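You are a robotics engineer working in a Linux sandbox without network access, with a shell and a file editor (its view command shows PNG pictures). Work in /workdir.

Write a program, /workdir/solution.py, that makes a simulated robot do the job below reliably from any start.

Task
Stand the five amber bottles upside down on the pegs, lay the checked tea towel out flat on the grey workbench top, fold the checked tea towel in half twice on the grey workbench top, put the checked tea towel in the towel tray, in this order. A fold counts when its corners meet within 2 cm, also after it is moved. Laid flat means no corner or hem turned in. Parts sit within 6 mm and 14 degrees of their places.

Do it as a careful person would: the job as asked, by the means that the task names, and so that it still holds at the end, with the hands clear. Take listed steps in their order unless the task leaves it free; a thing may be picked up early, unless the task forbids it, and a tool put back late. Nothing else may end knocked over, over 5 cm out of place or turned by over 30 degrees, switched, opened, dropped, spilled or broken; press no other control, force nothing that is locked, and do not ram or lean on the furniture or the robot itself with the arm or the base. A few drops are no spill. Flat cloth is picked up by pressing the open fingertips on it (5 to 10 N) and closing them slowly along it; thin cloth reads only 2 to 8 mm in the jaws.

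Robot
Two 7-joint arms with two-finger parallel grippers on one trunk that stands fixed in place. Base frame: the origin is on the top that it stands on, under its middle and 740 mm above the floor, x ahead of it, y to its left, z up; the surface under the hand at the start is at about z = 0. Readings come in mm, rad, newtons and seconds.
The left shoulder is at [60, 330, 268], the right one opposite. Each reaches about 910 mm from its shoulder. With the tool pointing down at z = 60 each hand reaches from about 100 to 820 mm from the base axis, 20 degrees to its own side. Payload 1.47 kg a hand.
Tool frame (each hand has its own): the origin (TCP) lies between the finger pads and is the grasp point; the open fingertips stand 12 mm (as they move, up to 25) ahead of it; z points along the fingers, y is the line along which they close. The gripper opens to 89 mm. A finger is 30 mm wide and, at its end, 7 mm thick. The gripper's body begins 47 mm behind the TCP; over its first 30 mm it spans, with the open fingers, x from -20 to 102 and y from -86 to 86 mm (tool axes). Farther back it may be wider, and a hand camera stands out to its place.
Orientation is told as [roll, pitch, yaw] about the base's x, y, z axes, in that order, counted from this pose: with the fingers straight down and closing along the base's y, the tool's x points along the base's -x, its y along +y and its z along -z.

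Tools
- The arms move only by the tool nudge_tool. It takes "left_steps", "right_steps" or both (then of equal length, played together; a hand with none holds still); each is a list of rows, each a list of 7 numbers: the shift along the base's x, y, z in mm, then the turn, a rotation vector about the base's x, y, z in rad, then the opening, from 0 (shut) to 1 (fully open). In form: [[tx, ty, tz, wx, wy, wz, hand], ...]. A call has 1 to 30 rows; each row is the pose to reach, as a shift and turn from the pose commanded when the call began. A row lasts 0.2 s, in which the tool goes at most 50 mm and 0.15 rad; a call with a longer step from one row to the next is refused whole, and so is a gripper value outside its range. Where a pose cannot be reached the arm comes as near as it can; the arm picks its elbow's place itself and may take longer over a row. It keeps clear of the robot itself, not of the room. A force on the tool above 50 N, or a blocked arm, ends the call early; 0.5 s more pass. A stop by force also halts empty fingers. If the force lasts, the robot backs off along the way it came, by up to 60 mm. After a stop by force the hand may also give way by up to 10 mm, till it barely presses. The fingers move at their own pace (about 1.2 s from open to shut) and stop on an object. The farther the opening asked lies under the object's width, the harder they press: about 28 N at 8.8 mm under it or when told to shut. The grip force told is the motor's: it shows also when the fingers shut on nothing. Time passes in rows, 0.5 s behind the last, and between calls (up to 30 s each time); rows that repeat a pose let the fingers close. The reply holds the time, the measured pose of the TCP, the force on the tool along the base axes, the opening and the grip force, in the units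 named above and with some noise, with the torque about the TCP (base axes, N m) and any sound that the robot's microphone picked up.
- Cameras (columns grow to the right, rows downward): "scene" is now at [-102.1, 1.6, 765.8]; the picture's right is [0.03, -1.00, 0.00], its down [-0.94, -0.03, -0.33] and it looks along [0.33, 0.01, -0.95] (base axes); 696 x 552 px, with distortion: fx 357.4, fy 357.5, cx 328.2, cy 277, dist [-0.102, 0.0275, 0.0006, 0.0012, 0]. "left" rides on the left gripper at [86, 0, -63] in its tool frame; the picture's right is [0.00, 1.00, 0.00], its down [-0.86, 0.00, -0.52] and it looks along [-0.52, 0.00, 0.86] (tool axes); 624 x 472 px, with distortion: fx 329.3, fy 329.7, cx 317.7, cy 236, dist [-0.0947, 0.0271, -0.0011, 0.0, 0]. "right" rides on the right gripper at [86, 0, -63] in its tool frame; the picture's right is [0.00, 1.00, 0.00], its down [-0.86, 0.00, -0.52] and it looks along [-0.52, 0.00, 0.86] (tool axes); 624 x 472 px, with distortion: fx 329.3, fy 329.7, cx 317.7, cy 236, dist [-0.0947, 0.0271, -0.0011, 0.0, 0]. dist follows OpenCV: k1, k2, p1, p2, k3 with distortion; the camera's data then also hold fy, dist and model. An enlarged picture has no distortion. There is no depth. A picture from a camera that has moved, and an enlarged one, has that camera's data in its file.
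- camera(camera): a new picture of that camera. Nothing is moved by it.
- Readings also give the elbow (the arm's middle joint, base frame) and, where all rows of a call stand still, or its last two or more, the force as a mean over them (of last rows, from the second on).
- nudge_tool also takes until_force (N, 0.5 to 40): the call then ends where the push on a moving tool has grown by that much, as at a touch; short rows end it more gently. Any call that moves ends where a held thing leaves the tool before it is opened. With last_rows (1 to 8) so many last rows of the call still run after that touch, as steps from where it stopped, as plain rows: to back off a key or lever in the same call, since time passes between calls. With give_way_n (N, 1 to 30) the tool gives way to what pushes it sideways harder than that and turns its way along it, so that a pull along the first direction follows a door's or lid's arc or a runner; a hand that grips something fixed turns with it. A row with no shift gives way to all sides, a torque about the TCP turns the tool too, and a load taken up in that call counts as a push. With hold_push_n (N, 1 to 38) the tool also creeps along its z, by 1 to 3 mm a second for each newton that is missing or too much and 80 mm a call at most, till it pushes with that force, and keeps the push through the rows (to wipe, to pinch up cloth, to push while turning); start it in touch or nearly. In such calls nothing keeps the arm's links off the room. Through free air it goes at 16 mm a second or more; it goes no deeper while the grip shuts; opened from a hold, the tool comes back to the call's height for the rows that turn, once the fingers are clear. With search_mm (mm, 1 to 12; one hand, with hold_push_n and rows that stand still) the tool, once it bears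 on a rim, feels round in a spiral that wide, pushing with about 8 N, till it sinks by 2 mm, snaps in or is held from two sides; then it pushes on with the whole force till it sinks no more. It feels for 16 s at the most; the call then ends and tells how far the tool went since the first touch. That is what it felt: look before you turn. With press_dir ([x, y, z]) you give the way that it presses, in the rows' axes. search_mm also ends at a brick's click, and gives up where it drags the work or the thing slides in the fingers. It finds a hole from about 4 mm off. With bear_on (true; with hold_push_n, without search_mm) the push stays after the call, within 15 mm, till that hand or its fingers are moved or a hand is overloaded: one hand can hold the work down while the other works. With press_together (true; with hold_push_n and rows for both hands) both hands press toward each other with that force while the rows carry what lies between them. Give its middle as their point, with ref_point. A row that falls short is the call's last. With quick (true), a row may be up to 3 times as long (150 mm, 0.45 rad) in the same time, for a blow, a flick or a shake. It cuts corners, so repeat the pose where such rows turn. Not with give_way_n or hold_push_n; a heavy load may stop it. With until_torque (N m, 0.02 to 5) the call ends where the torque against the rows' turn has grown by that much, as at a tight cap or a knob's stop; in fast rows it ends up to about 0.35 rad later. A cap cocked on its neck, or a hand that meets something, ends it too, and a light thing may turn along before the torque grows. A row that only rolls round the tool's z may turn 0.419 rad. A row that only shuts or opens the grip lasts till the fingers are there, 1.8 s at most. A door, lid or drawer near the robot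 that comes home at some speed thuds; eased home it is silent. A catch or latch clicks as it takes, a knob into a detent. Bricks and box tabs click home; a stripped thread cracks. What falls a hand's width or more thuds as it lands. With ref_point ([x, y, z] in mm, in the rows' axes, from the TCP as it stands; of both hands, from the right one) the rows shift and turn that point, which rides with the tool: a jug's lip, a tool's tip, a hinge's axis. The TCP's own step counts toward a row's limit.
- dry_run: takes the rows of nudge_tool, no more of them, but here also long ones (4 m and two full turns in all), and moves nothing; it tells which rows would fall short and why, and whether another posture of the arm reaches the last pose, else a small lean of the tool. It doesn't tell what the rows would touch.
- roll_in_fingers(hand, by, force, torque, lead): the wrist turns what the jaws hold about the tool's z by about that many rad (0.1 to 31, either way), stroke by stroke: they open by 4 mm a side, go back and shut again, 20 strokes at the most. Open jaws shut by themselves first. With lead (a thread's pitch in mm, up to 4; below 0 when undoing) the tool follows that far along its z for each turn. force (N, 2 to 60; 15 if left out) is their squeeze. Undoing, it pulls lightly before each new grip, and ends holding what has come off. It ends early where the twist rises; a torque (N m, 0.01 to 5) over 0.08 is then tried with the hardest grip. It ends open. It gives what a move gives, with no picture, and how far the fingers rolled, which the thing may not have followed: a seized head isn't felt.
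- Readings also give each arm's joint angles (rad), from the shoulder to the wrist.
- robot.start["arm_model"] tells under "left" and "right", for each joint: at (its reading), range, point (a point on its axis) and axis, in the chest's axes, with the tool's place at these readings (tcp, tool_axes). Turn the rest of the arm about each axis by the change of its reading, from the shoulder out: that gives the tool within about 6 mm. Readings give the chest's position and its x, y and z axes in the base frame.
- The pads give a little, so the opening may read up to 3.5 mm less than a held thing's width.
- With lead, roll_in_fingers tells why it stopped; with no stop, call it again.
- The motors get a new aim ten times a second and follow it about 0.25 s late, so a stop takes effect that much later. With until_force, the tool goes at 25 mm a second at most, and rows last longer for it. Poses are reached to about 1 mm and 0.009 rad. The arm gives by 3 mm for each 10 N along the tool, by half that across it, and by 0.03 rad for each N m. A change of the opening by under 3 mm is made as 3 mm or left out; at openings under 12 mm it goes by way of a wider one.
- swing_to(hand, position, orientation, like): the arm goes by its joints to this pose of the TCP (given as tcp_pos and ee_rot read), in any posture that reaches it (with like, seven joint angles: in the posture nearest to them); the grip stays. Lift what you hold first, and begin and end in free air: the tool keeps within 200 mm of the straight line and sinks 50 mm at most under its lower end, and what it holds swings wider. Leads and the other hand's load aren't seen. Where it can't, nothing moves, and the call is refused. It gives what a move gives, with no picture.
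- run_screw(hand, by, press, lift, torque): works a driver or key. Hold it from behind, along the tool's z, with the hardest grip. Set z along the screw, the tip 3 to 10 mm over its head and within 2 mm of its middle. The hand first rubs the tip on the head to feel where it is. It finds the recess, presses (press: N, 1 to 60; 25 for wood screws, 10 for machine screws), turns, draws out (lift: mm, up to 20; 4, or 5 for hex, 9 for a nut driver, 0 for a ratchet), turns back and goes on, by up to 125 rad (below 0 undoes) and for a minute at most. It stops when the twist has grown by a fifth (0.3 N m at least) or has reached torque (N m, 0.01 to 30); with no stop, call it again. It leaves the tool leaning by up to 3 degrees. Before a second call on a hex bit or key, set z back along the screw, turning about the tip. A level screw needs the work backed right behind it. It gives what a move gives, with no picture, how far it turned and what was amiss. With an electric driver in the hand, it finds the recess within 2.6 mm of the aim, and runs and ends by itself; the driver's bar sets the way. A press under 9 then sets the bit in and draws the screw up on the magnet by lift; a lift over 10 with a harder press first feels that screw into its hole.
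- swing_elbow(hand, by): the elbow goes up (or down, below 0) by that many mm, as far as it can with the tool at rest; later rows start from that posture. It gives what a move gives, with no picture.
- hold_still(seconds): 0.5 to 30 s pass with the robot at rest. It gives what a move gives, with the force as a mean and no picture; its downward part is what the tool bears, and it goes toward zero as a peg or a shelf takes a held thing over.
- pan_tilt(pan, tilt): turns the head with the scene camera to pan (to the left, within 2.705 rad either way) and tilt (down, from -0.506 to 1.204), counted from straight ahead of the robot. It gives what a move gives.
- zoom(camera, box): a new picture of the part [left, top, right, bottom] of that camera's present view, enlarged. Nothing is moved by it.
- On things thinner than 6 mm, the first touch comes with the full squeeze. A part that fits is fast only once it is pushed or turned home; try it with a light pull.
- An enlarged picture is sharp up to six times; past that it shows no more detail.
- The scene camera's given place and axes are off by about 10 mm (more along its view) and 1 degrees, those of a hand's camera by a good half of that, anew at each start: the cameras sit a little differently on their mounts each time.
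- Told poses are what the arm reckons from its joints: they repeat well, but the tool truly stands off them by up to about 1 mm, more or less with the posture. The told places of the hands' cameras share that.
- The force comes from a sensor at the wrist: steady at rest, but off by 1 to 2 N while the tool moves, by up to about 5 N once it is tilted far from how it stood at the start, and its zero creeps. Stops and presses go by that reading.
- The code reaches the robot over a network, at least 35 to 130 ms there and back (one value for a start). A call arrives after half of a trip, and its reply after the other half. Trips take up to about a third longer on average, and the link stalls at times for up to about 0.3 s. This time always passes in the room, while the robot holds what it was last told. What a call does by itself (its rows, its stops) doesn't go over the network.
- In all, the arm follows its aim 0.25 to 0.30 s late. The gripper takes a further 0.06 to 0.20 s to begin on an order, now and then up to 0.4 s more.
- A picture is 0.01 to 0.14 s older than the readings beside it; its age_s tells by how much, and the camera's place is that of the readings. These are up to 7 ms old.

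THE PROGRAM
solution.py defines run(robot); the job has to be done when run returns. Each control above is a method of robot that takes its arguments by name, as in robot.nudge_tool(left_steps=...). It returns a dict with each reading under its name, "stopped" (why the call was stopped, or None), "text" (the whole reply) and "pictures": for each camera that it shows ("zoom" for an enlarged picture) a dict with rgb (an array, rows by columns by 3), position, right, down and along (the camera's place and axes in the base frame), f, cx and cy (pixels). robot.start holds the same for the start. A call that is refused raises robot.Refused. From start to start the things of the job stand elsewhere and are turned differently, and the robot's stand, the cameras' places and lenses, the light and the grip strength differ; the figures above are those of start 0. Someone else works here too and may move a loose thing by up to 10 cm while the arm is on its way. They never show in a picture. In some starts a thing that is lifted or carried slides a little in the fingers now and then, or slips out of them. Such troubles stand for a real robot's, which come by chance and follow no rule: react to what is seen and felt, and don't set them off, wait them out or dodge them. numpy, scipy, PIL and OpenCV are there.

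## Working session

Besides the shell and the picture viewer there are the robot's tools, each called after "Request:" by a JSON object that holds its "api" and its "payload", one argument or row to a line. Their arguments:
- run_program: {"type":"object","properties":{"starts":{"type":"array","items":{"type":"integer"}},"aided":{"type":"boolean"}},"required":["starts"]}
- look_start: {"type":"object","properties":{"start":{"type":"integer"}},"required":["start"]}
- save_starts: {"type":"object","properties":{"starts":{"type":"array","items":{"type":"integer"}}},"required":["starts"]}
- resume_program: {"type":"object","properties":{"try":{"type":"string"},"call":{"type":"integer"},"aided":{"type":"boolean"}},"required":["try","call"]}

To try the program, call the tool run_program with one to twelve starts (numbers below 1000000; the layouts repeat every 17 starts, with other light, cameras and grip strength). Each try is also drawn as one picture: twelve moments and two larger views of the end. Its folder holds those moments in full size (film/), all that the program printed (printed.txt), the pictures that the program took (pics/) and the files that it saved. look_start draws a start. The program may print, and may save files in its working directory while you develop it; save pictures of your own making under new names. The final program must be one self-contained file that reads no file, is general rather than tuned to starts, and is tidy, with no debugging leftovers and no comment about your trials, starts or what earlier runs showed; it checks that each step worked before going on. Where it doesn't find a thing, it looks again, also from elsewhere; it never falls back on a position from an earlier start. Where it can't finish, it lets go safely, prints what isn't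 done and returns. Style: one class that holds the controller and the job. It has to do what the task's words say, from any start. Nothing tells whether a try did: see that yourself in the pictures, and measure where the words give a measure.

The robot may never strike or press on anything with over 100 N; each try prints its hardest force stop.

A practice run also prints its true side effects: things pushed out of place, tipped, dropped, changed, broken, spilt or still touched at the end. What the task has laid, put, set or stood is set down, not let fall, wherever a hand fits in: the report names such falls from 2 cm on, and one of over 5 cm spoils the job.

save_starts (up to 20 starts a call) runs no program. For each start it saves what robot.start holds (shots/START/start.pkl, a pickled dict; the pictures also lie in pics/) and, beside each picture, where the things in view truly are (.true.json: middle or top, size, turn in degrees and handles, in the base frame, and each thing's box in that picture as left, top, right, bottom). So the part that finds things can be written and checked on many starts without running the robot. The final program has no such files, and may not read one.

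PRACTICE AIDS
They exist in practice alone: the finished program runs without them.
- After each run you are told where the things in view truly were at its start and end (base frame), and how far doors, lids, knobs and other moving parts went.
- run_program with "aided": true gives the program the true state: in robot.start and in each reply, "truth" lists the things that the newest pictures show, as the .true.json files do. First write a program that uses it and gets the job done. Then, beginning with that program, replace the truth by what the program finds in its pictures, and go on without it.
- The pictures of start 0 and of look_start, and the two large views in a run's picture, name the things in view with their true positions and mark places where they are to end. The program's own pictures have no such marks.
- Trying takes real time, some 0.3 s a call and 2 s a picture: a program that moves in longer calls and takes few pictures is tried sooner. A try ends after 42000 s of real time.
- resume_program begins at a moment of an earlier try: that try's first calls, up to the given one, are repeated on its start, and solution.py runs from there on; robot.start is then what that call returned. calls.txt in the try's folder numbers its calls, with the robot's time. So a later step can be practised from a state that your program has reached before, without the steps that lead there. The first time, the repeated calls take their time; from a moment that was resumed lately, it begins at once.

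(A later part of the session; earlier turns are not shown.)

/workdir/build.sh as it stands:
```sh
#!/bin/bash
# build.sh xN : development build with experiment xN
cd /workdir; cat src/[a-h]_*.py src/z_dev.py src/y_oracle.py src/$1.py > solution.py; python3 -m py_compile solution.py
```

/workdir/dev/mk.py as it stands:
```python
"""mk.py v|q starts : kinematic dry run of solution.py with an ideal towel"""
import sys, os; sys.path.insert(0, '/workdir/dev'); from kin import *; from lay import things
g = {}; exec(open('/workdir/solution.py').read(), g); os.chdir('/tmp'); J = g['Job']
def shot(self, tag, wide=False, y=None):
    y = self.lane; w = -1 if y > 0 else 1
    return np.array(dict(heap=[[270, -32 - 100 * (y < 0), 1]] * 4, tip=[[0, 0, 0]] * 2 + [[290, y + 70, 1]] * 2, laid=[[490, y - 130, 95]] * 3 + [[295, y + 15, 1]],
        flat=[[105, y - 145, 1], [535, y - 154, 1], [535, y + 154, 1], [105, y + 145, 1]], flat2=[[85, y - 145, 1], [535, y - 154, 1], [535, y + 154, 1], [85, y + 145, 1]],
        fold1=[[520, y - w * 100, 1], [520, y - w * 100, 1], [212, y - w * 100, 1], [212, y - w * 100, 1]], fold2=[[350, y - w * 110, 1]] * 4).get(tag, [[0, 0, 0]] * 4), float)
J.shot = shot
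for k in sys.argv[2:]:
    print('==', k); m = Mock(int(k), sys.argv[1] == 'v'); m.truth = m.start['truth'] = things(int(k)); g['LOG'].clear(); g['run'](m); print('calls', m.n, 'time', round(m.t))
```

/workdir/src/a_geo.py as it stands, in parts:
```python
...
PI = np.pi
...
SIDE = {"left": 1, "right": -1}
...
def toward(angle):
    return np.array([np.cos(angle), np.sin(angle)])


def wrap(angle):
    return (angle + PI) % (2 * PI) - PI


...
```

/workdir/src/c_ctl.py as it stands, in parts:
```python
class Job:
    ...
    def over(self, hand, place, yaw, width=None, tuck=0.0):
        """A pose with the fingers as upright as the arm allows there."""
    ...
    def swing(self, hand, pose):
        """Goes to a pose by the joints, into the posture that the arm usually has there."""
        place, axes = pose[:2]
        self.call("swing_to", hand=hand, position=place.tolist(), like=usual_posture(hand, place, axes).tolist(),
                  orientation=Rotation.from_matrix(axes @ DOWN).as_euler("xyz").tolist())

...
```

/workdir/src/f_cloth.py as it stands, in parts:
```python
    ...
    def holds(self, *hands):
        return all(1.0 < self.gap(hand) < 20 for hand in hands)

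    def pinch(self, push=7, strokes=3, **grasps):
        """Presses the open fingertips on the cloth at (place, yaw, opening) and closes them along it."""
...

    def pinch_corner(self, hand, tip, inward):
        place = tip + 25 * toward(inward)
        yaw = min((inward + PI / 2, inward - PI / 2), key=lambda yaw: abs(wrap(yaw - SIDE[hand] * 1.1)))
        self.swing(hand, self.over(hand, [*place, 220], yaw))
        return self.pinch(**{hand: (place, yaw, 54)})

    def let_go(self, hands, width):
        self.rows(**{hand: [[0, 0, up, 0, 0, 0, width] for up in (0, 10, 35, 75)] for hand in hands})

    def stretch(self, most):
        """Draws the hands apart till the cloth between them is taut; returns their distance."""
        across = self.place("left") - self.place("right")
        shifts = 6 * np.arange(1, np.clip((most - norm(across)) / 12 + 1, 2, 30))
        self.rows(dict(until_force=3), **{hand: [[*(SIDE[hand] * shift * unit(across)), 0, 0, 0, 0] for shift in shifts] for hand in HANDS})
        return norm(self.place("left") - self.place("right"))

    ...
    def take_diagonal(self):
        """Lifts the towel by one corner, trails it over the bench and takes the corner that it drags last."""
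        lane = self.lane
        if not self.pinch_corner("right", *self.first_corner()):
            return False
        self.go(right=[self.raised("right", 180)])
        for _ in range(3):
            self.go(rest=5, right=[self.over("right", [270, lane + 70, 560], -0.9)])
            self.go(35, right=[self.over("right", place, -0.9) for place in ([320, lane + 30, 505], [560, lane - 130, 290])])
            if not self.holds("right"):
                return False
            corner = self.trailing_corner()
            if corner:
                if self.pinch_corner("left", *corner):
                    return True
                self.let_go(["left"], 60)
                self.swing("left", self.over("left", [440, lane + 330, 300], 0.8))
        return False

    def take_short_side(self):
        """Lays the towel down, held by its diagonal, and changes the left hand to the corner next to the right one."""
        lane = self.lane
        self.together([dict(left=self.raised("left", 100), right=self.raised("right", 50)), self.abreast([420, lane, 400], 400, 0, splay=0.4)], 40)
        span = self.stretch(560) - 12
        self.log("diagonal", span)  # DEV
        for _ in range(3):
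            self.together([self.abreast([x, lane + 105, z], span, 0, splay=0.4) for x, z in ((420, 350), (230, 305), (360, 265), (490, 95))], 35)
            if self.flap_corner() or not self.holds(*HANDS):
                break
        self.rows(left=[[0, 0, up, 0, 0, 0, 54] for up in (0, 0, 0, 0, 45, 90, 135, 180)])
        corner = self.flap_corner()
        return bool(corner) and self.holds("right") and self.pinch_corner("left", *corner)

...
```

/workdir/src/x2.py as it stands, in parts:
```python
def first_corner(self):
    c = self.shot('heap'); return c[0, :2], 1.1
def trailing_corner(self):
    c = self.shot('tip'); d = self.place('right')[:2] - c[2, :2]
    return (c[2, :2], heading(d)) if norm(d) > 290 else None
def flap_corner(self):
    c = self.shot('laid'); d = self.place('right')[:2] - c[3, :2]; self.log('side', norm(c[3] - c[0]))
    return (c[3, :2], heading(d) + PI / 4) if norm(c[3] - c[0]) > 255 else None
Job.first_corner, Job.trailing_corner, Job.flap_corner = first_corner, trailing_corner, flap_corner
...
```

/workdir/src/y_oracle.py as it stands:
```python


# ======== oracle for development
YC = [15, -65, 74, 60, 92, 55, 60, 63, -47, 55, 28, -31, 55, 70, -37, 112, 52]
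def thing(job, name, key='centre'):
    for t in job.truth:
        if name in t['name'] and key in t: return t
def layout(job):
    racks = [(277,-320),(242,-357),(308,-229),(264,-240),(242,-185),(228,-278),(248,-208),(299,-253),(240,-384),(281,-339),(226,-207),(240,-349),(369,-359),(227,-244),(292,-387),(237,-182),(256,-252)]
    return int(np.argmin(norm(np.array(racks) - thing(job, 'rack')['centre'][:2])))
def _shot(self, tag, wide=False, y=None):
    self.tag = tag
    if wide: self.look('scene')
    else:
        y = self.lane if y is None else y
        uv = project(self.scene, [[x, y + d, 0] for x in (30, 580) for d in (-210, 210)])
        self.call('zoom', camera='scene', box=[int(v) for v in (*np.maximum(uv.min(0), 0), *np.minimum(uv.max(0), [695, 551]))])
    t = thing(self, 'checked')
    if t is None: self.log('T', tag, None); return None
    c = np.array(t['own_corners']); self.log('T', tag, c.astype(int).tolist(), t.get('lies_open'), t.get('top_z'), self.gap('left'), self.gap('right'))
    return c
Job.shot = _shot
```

```bash
cd /workdir; python3 - <<'E'
p='/workdir/src/f_cloth.py'; s=open(p).read()
a=s.index("    def pinch_corner("); b=s.index("    def let_go(")
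s=s[:a]+'''    def pinch_corner(self, hand, find, widths=(54, 70, 70)):
        """Pinches the corner (tip, inward direction) that find() gives; looks and tries again where it slips."""
        for width in widths:
            corner = find()
            if not corner:
                return False
            tip, inward = corner
            place = tip + np.interp(width, [54, 70], [25, 38]) * toward(inward)
            yaw = min((inward + PI / 2, inward - PI / 2), key=lambda yaw: abs(wrap(yaw - SIDE[hand] * 1.1)))
            self.swing(hand, self.over(hand, [*place, 220], yaw))
            if self.pinch(**{hand: (place, yaw, width)}):
                return True
            self.let_go([hand], 60)
            self.swing(hand, self.over(hand, [440, self.lane + SIDE[hand] * 330, 300], SIDE[hand] * 0.8))
        return False

'''+s[b:]
s=s.replace('self.pinch_corner("right", *self.first_corner())','self.pinch_corner("right", self.first_corner, (70, 70, 70))')
a=s.index("            corner = self.trailing_corner()"); b=s.index("    def take_short_side")
s=s[:a]+'''            if self.pinch_corner("left", self.trailing_corner):
                return True
        return False

'''+s[b:]
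s=s.replace("self.stretch(560) - 12","self.stretch(560) - 22").replace("((420, 350), (230, 305), (360, 265), (490, 95))","((400, 350), (215, 275), (330, 215), (475, 95))")
s=s.replace('''        corner = self.flap_corner()
        return bool(corner) and self.holds("right") and self.pinch_corner("left", *corner)''','''        return self.holds("right") and self.pinch_corner("left", self.flap_corner)''')
open(p,'w').write(s)
E
sed -i 's/> 255 else None/> 245 else None/' src/x2.py; ./build.sh x2; python3 dev/mk.py q 13 0 1 2 | cut -c1-200
```

```text
== 13
47 {'FAST left': 12} l[234, -35, 36] r[498, -35, 36]
48 {'FAST left': 3} l[234, -35, 111] r[498, -35, 111]
calls 83 time 177
== 0
calls 90 time 196
== 1
calls 91 time 205
== 2
54 {'FAST left': 12} l[234, -31, 36] r[498, -31, 36]
55 {'FAST left': 3} l[234, -31, 111] r[498, -31, 111]
calls 90 time 195
```

```bash
cd /workdir && ls && ls src dev && wc -l src/*.py solution.py && cat build.sh
```

```text
__pycache__
build.sh
dev
pics
runs
shots
solution.py
src
start0
dev:
base.py
cl.py
e1.py
e10.py
e11.py
e2.py
e3.py
e4.py
e5.py
e6.py
e7.py
e8.py
e9.py
fit.py
kin.py
lay.py
lg.sh
mk.py
mock.py
mont.py
off.py
pn.py
tag.py

src:
a_geo.py
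b_arm.py
c_ctl.py
d_bottles.py
f_cloth.py
x1.py
x2.py
y_oracle.py
z_dev.py
   208 src/a_geo.py
    94 src/b_arm.py
   171 src/c_ctl.py
   335 src/d_bottles.py
   181 src/f_cloth.py
     3 src/x1.py
    43 src/x2.py
    22 src/y_oracle.py
    34 src/z_dev.py
  1088 solution.py
  2179 total
#!/bin/bash
# build.sh xN : development build with experiment xN
cd /workdir; cat src/[a-h]_*.py src/z_dev.py src/y_oracle.py src/$1.py > solution.py; python3 -m py_compile solution.py
```

```bash
cd /workdir && cat src/f_cloth.py src/x2.py src/y_oracle.py src/z_dev.py
```

```text
    # ------------------------------------------------------------ handling cloth

    def park(self):
        """Both hands out of the head's view of the bench."""
        for hand in sorted(HANDS, key=lambda hand: -SIDE[hand] * (self.place(hand)[1] - self.lane)):
            self.swing(hand, self.over(hand, [470, self.lane + SIDE[hand] * 280, 320], self.pair_yaw()))

    def pair_yaw(self):
        """The yaw at which both hands close along x, side by side, with neither wrist at its stop."""
        return -PI / 2 if self.lane > 0 else PI / 2

    def abreast(self, middle, span, yaw, angle=0.0, tuck=0.0, splay=0.0):
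        """Poses for both hands on either side of a place, on a line along y turned by angle."""
        across = np.r_[toward(angle + PI / 2), 0] * span / 2
        return {hand: self.over(hand, middle + SIDE[hand] * across, yaw + angle + SIDE[hand] * splay, tuck=tuck) for hand in HANDS}

    def together(self, poses, step=25, rest=0):
        self.go(step, rest, **{hand: [pose[hand] for pose in poses] for hand in HANDS})

    def holds(self, *hands):
        return all(1.0 < self.gap(hand) < 20 for hand in hands)

    def pinch(self, push=7, strokes=3, **grasps):
        """Presses the open fingertips on the cloth at (place, yaw, opening) and closes them along it."""
        self.go(rest=1, **{hand: [self.over(hand, [*place, 140], yaw, width)] for hand, (place, yaw, width) in grasps.items()})
        for hand in grasps:  # DEV
            self.tag = "hover"; self.look(hand)  # DEV
        self.go(rest=1, **{hand: [(np.r_[place, finger_lead(width) + 4], tool_axes(yaw), None)] for hand, (place, yaw, width) in grasps.items()})
        shares = np.r_[1, 1, 1, np.linspace(1, 0, strokes + 1), 0]
        self.rows(dict(hold_push_n=push), **{hand: [[0] * 6 + [share * grasp[2]] for share in shares] for hand, grasp in grasps.items()})
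        return self.holds(*grasps)

    def pinch_corner(self, hand, find, widths=(54, 70, 70)):
        """Pinches the corner (tip, inward direction) that find() gives; looks and tries again where it slips."""
        for width in widths:
            corner = find()
            if not corner:
                return False
            tip, inward = corner
            place = tip + np.interp(width, [54, 70], [25, 38]) * toward(inward)
            yaw = min((inward + PI / 2, inward - PI / 2), key=lambda yaw: abs(wrap(yaw - SIDE[hand] * 1.1)))
            self.swing(hand, self.over(hand, [*place, 220], yaw))
            if self.pinch(**{hand: (place, yaw, width)}):
                return True
            self.let_go([hand], 60)
            self.swing(hand, self.over(hand, [440, self.lane + SIDE[hand] * 330, 300], SIDE[hand] * 0.8))
        return False

    def let_go(self, hands, width):
        self.rows(**{hand: [[0, 0, up, 0, 0, 0, width] for up in (0, 10, 35, 75)] for hand in hands})

    def stretch(self, most):
        """Draws the hands apart till the cloth between them is taut; returns their distance."""
        across = self.place("left") - self.place("right")
        shifts = 6 * np.arange(1, np.clip((most - norm(across)) / 12 + 1, 2, 30))
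        self.rows(dict(until_force=3), **{hand: [[*(SIDE[hand] * shift * unit(across)), 0, 0, 0, 0] for shift in shifts] for hand in HANDS})
        return norm(self.place("left") - self.place("right"))

    def slide(self, places, shifts, push=5):
        """Presses the fingertips on these places and draws them through the shifts."""
        poses = {}
        for hand, place in places.items():
            nearest = min(norm(place + shift - BASE[hand]) for shift in [0, *shifts[hand]])
            lean = np.interp(nearest, [110, 150, 200, 260], [0.75, 0.62, 0.4, 0])
            axes = tool_axes(0.0, [-lean, 0])
            poses[hand] = (np.r_[place, 4] - axes @ [-14 * (lean > 0.03), 0, finger_lead(20)], axes, None)
        self.go(rest=1, **{hand: [self.over(hand, [pose[0][0] + 40, pose[0][1], 110], 0.0, 20), pose] for hand, pose in poses.items()})
        ways = {hand: np.vstack([np.zeros((6, 2))] + [np.linspace(a, b, 6)[1:] for a, b in zip([(0, 0), *way], way)] + way[-1:])
                for hand, way in shifts.items()}
        self.rows(dict(hold_push_n=push, press_dir=[0, 0, -1]), **{hand: [[*shift, 0, 0, 0, 0, 20] for shift in way] for hand, way in ways.items()})
        self.go(**{hand: [self.over(hand, self.place(hand) + [10, 0, 50], 0.0), self.over(hand, [max(300, self.place(hand)[0]), self.place(hand)[1], 170], 0.0)] for hand in places})

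    # ------------------------------------------------------------ spreading the towel

    def take_diagonal(self):
        """Lifts the towel by one corner, trails it over the bench and takes the corner that it drags last."""
        lane = self.lane
        if not self.pinch_corner("right", self.first_corner, (70, 70, 70)):
            return False
        self.go(right=[self.raised("right", 180)])
        for _ in range(3):
            self.go(rest=5, right=[self.over("right", [270, lane + 70, 560], -0.9)])
            self.go(35, right=[self.over("right", place, -0.9) for place in ([320, lane + 30, 505], [560, lane - 130, 290])])
            if not self.holds("right"):
                return False
            if self.pinch_corner("left", self.trailing_corner):
                return True
        return False

    def take_short_side(self):
        """Lays the towel down, held by its diagonal, and changes the left hand to the corner next to the right one."""
        lane = self.lane
        self.together([dict(left=self.raised("left", 100), right=self.raised("right", 50)), self.abreast([420, lane, 400], 400, 0, splay=0.4)], 40)
        span = self.stretch(560) - 22
        self.log("diagonal", span)  # DEV
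        for _ in range(3):
            self.together([self.abreast([x, lane + 105, z], span, 0, splay=0.4) for x, z in ((400, 350), (215, 275), (330, 215), (475, 95))], 35)
            if self.flap_corner() or not self.holds(*HANDS):
                break
        self.rows(left=[[0, 0, up, 0, 0, 0, 54] for up in (0, 0, 0, 0, 45, 90, 135, 180)])
        return self.holds("right") and self.pinch_corner("left", self.flap_corner)

    def spread(self):
        """Hangs the towel from the corners of a short side and draws it in over the bench's far edge."""
        if not (self.take_diagonal() and self.take_short_side()):
            return False
        lane = self.lane
        self.together([{hand: self.raised(hand, 140) for hand in HANDS}, self.abreast([540, lane, 440], 216, 0, splay=0.45)], 35)
        span = self.stretch(300) - 8
        self.log("short", span)  # DEV
        way = ((570, 330, 0), (400, 160, 0.2), (300, 110, 0.3), (200, 80, 0.2), (145, 50, 0.1))
        self.together([self.abreast([x, lane, z], span, 0, tuck=tuck, splay=0.45) for x, z, tuck in way], 30)
        self.let_go(HANDS, 60)
        self.together([self.abreast([330, lane, 220], 300, 0, splay=0.6)], 45)
        return True

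    # ------------------------------------------------------------ folding and stowing it

    def fold_across(self, middle, angle, length, width):
        """Lifts the spread towel by the middles of its long sides, turns it a quarter and lays it down doubled."""
        lane, span = self.lane, width - 44
        far = "right" if lane > 0 else "left"
        quarter, way = -SIDE[far] * PI / 2, SIDE[far]
        yaw, hang = PI - quarter, length / 2 + 37
        for hand in HANDS:
            self.swing(hand, self.over(hand, [400, lane + SIDE[hand] * 200, 260], yaw))
        across = toward(angle + PI / 2) * span / 2
        if not self.pinch(**{hand: (middle + SIDE[hand] * across, angle + yaw, 46) for hand in HANDS}):
            return False

        def turned(share, y, z):
            return {hand: self.abreast([366, lane + way * y, z], span, yaw, share * quarter, share * (0.12 if hand == far else 0.05))[hand]
                    for hand in HANDS}
        self.together([self.abreast([*middle, 150], span, yaw), turned(0, 0, hang)], 30)
        self.together([turned(share, -115 * share ** 2, hang) for share in (0.25, 0.5, 0.75, 1)], 40, 2)
        self.together([turned(1, y, z) for y, z in ((-113, hang - 24), (-75, hang - 50), (20, 120), (105, 36))])
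        self.let_go(HANDS, 56)
        self.go(**{far: [self.over(far, [500, lane + SIDE[far] * 150, 270], PI)],
                   OTHER[far]: [self.over(OTHER[far], [330, lane - SIDE[far] * 120, 250], PI)]})
        return True

    def fold_along(self, middle, angle, length, width):
        """Lifts the doubled towel along its middle and lays it down in four layers, its ends trailing."""
        span, yaw, lane = 188, self.pair_yaw(), self.lane
        across = toward(angle + PI / 2) * span / 2
        if not self.pinch(4, 1, **{hand: (middle + SIDE[hand] * across, angle + yaw, 84) for hand in HANDS}):
            return False
        hang = length / 2 + 28
        self.together([self.abreast([*middle, 110], span, yaw, angle), self.abreast([300, lane, hang + 8], span, yaw),
                       self.abreast([self.start_x, lane, hang], span, yaw)], 25, 2)
        self.shot("hang2", True)  # DEV
        way = ((self.start_x + 10, hang - 22), (self.start_x + 60, hang - 50), (self.start_x + 150, 70), (485, 38))
        self.together([self.abreast([x, lane, z], span, yaw) for x, z in way], 20)
        self.let_go(HANDS, 66)
        return True

    def stow(self, spine, angle, depth):
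        """Lifts the folded towel by its spine and lays it down in the tray."""
        span, yaw = 188, -PI / 2
        for hand in HANDS:
            self.swing(hand, self.over(hand, [450, spine[1] + SIDE[hand] * 170, 240], yaw))
        middle, across = spine - 30 * toward(angle), toward(angle + PI / 2) * span / 2
        if not self.pinch(**{hand: (middle + SIDE[hand] * across, angle + yaw, 76) for hand in HANDS}):
            return False
        hang = depth + 40
        self.together([self.abreast([*(middle - back * toward(angle)), z], span, yaw, angle) for back, z in ((30, 110), (70, hang))])
        centre, turned = self.tray[:2], self.tray[2]

        def over_tray(along, z):
            place = np.r_[centre + along * toward(turned), z]
            leans = dict(left=[-np.interp(place[0], [210, 300, 380], [0.6, 0.3, 0.1]), 0],
                         right=np.interp(centre[1], [230, 430], [0.15, 0.5]) * unit([0.1, 1]))
            return {hand: (place + SIDE[hand] * span / 2 * np.r_[toward(turned + PI / 2), 0], tool_axes(yaw + turned, leans[hand]), None)
                    for hand in HANDS}
        self.together([over_tray(-100, hang)], 35, 2)
        self.shot("hang3", True)  # DEV
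        self.together([over_tray(*step) for step in ((-100, hang - 35), (-55, hang - 65), (85, 42))], 20)
        self.let_go(HANDS, 60)
        self.go(right=[self.over("right", [430, centre[1] - 220, 250], yaw)], left=[self.over("left", [420, centre[1] + 180, 250], yaw)])
        return True
def first_corner(self):
    c = self.shot('heap'); return c[0, :2], 1.1
def trailing_corner(self):
    c = self.shot('tip'); d = self.place('right')[:2] - c[2, :2]
    return (c[2, :2], heading(d)) if norm(d) > 290 else None
def flap_corner(self):
    c = self.shot('laid'); d = self.place('right')[:2] - c[3, :2]; self.log('side', norm(c[3] - c[0]))
    return (c[3, :2], heading(d) + PI / 4) if norm(c[3] - c[0]) > 245 else None
Job.first_corner, Job.trailing_corner, Job.flap_corner = first_corner, trailing_corner, flap_corner
def sheet(c):
    far = sorted(np.argsort(-c[:, 0])[:2], key=lambda j: -c[j][1]); near = sorted(np.argsort(c[:, 0])[:2], key=lambda j: -c[j][1])
    return c[far, :2], c[near, :2]
def experiment(job):
    job.truth = job.robot.start['truth']; job.scene = job.view('scene', job.robot.start['pictures']['scene'])
    k = layout(job); lane = job.lane = YC[k]; i = [13, 9, 5, 3, 2, 7, 12, 0, 1, 8, 11, 14].index(k)
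    job.park(); job.shot('scene', True); T = thing(job, 'tray', 'top'); job.tray = np.array([*T['top'][:2], np.radians(T['yaw'] - 90)])
    job.swing('left', job.over('left', [job.tray[0] + 60, job.tray[1], 300], PI - 1.2))
    for y in (PI - 1.2, PI + .6): job.tag = 'lefttray'; job.look_from('left', [job.tray[0] + 60, job.tray[1], 300], y)
    job.swing('left', job.over('left', [470, lane + 300, 320], .8))
    if not job.spread(): return
    job.park(); c = job.shot('flat'); far, near = sheet(c)
    if norm(far[0] - far[1]) < 280 or far[:, 0].min() < 400: return
    V = 'abc'[i % 3]; job.log('variant', V)
    if V != 'a':
        for h in HANDS: job.swing(h, job.over(h, [400, lane + SIDE[h] * 160, 240], 0.0))
        if V == 'b': job.slide({h: np.array([300, far[:, 1].mean() + SIDE[h] * 108]) for h in HANDS}, {h: [np.array([60., 0]), np.array([-10., 0])] for h in HANDS})
        else: job.slide({h: p + [9, -SIDE[h] * 9] for h, p in zip(HANDS, near)}, {h: [np.array([-14., SIDE[h] * 12]), np.array([-28., SIDE[h] * 24])] for h in HANDS}, 4)
        job.park(); c = job.shot('flat2'); far, near = sheet(c)
    ey = unit(far[0] - far[1]); ex = unit(np.array([ey[1], -ey[0]]) + unit(far.sum(0) - near.sum(0)))
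    if not job.fold_across(far.mean(0) - ex * 225, heading(ex), 451, 308): return
    job.park(); c = job.shot('fold1')
    if np.ptp(c[:, 1]) > 90: return
    A, B = sorted([c[1, :2], c[2, :2]], key=lambda p: p[0]); ex = unit(B - A); way = -1 if lane > 0 else 1; ey = np.array([-ex[1], ex[0]]) * way
    job.start_x = [215, 290][i // 3 % 2]; job.log('start_x', job.start_x)
    if not job.fold_along((A + B) / 2 + ey * 112, heading(ex), 308, 225): return
    job.park(); c = job.shot('fold2'); o = c[:, :2].mean(0)
    job.log('SPREAD', norm(c[:, None] - c[None]).max())
    if norm(c[:, :2] - o).max() > 70: return
    job.swing('left', job.over('left', [o[0] + 40, o[1] + 20, 200], -1.2 * way)); job.tag = 'stack'; job.look_from('left', [o[0], o[1] - way * 60, 90], -1.0 * way if way < 0 else PI + 1.6)
    job.go(left=[job.raised('left', 120)]); job.park()
    if not job.stow(np.array([c[[1, 2], 0].mean() + 152, o[1] + way * 110]), 0.0, 155): return
    job.park(); job.swing('left', job.over('left', [job.tray[0] + 100, job.tray[1], 300], PI)); job.tag = 'tray'; job.look('left')
    c = job.shot('tray', y=job.tray[1]); job.log('SPREAD', norm(c[:, None] - c[None]).max())


# ======== oracle for development
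YC = [15, -65, 74, 60, 92, 55, 60, 63, -47, 55, 28, -31, 55, 70, -37, 112, 52]
def thing(job, name, key='centre'):
    for t in job.truth:
        if name in t['name'] and key in t: return t
def layout(job):
    racks = [(277,-320),(242,-357),(308,-229),(264,-240),(242,-185),(228,-278),(248,-208),(299,-253),(240,-384),(281,-339),(226,-207),(240,-349),(369,-359),(227,-244),(292,-387),(237,-182),(256,-252)]
    return int(np.argmin(norm(np.array(racks) - thing(job, 'rack')['centre'][:2])))
def _shot(self, tag, wide=False, y=None):
    self.tag = tag
    if wide: self.look('scene')
    else:
        y = self.lane if y is None else y
        uv = project(self.scene, [[x, y + d, 0] for x in (30, 580) for d in (-210, 210)])
        self.call('zoom', camera='scene', box=[int(v) for v in (*np.maximum(uv.min(0), 0), *np.minimum(uv.max(0), [695, 551]))])
    t = thing(self, 'checked')
    if t is None: self.log('T', tag, None); return None
    c = np.array(t['own_corners']); self.log('T', tag, c.astype(int).tolist(), t.get('lies_open'), t.get('top_z'), self.gap('left'), self.gap('right'))
    return c
Job.shot = _shot


# ======== development harness
import pickle, time, traceback
LOG, TAGS = [], []
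np.set_printoptions(suppress=True, precision=3, linewidth=250)
def _log(self, *a):
    LOG.append('   ' + ' '.join(str(np.round(x, 2).tolist() if isinstance(x, (np.ndarray, float, np.floating)) or isinstance(x, list) and x and isinstance(x[0], float) else x) for x in a))
_call = Job.call
def _dev_call(self, name, **kw):
    t = time.time(); self.n = getattr(self, 'n', 0) + 1
    r = _call(self, name, **kw)
    hs = [h for h in HANDS if h + '_steps' in kw or kw.get('hand') == h]
    who = [f.name for f in traceback.extract_stack()[:-1] if f.name not in ('go', 'attempt', 'rows', 'look', 'look_from', '<listcomp>', 'swing', 'grip', 'zoom', '<lambda>')][-1]
    LOG.append('#%d %s %s t=%.1f r%.0f %s %s' % (self.n, who, name[:5], self.now['time'], time.time() - t, (r.get('stopped') or '')[:150],
               ' '.join('%s%s%s F%s w%s q%s' % (h[0], r[h + '_tcp_pos'], r[h + '_ee_rot'], r[h + '_ft_force'], r[h + '_gripper_width'], np.round(r[h + '_joint angles'], 2).tolist()) for h in hs)))
    for key in r:
        if 'sound' in key or 'hear' in key: LOG.append('   SOUND %s' % r[key])
    if r.get('pictures'):
        self.truth = r.get('truth', [])
        for c, p in r['pictures'].items():
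            TAGS.append(dict(tag=getattr(self, 'tag', None) or who, n=self.n, cam=kw.get('camera'), truth=self.truth, err=self.camera_error[kw.get('camera')].copy(), pic={k: v for k, v in p.items() if k != 'rgb'},
                             rep={k: v for k, v in self.now.items() if k not in ('pictures', 'text', 'truth')}))
        self.tag = None
    return r
Job.log, Job.call = _log, _dev_call
def run(robot):
    job = Job(robot)
    try:
        experiment(job)
    except Exception:
        LOG.append(traceback.format_exc()); print(traceback.format_exc()[-400:])
    finally:
        open('log.txt', 'w').write('\n'.join(LOG) + '\n'); pickle.dump(TAGS, open('tags.pkl', 'wb'))
```

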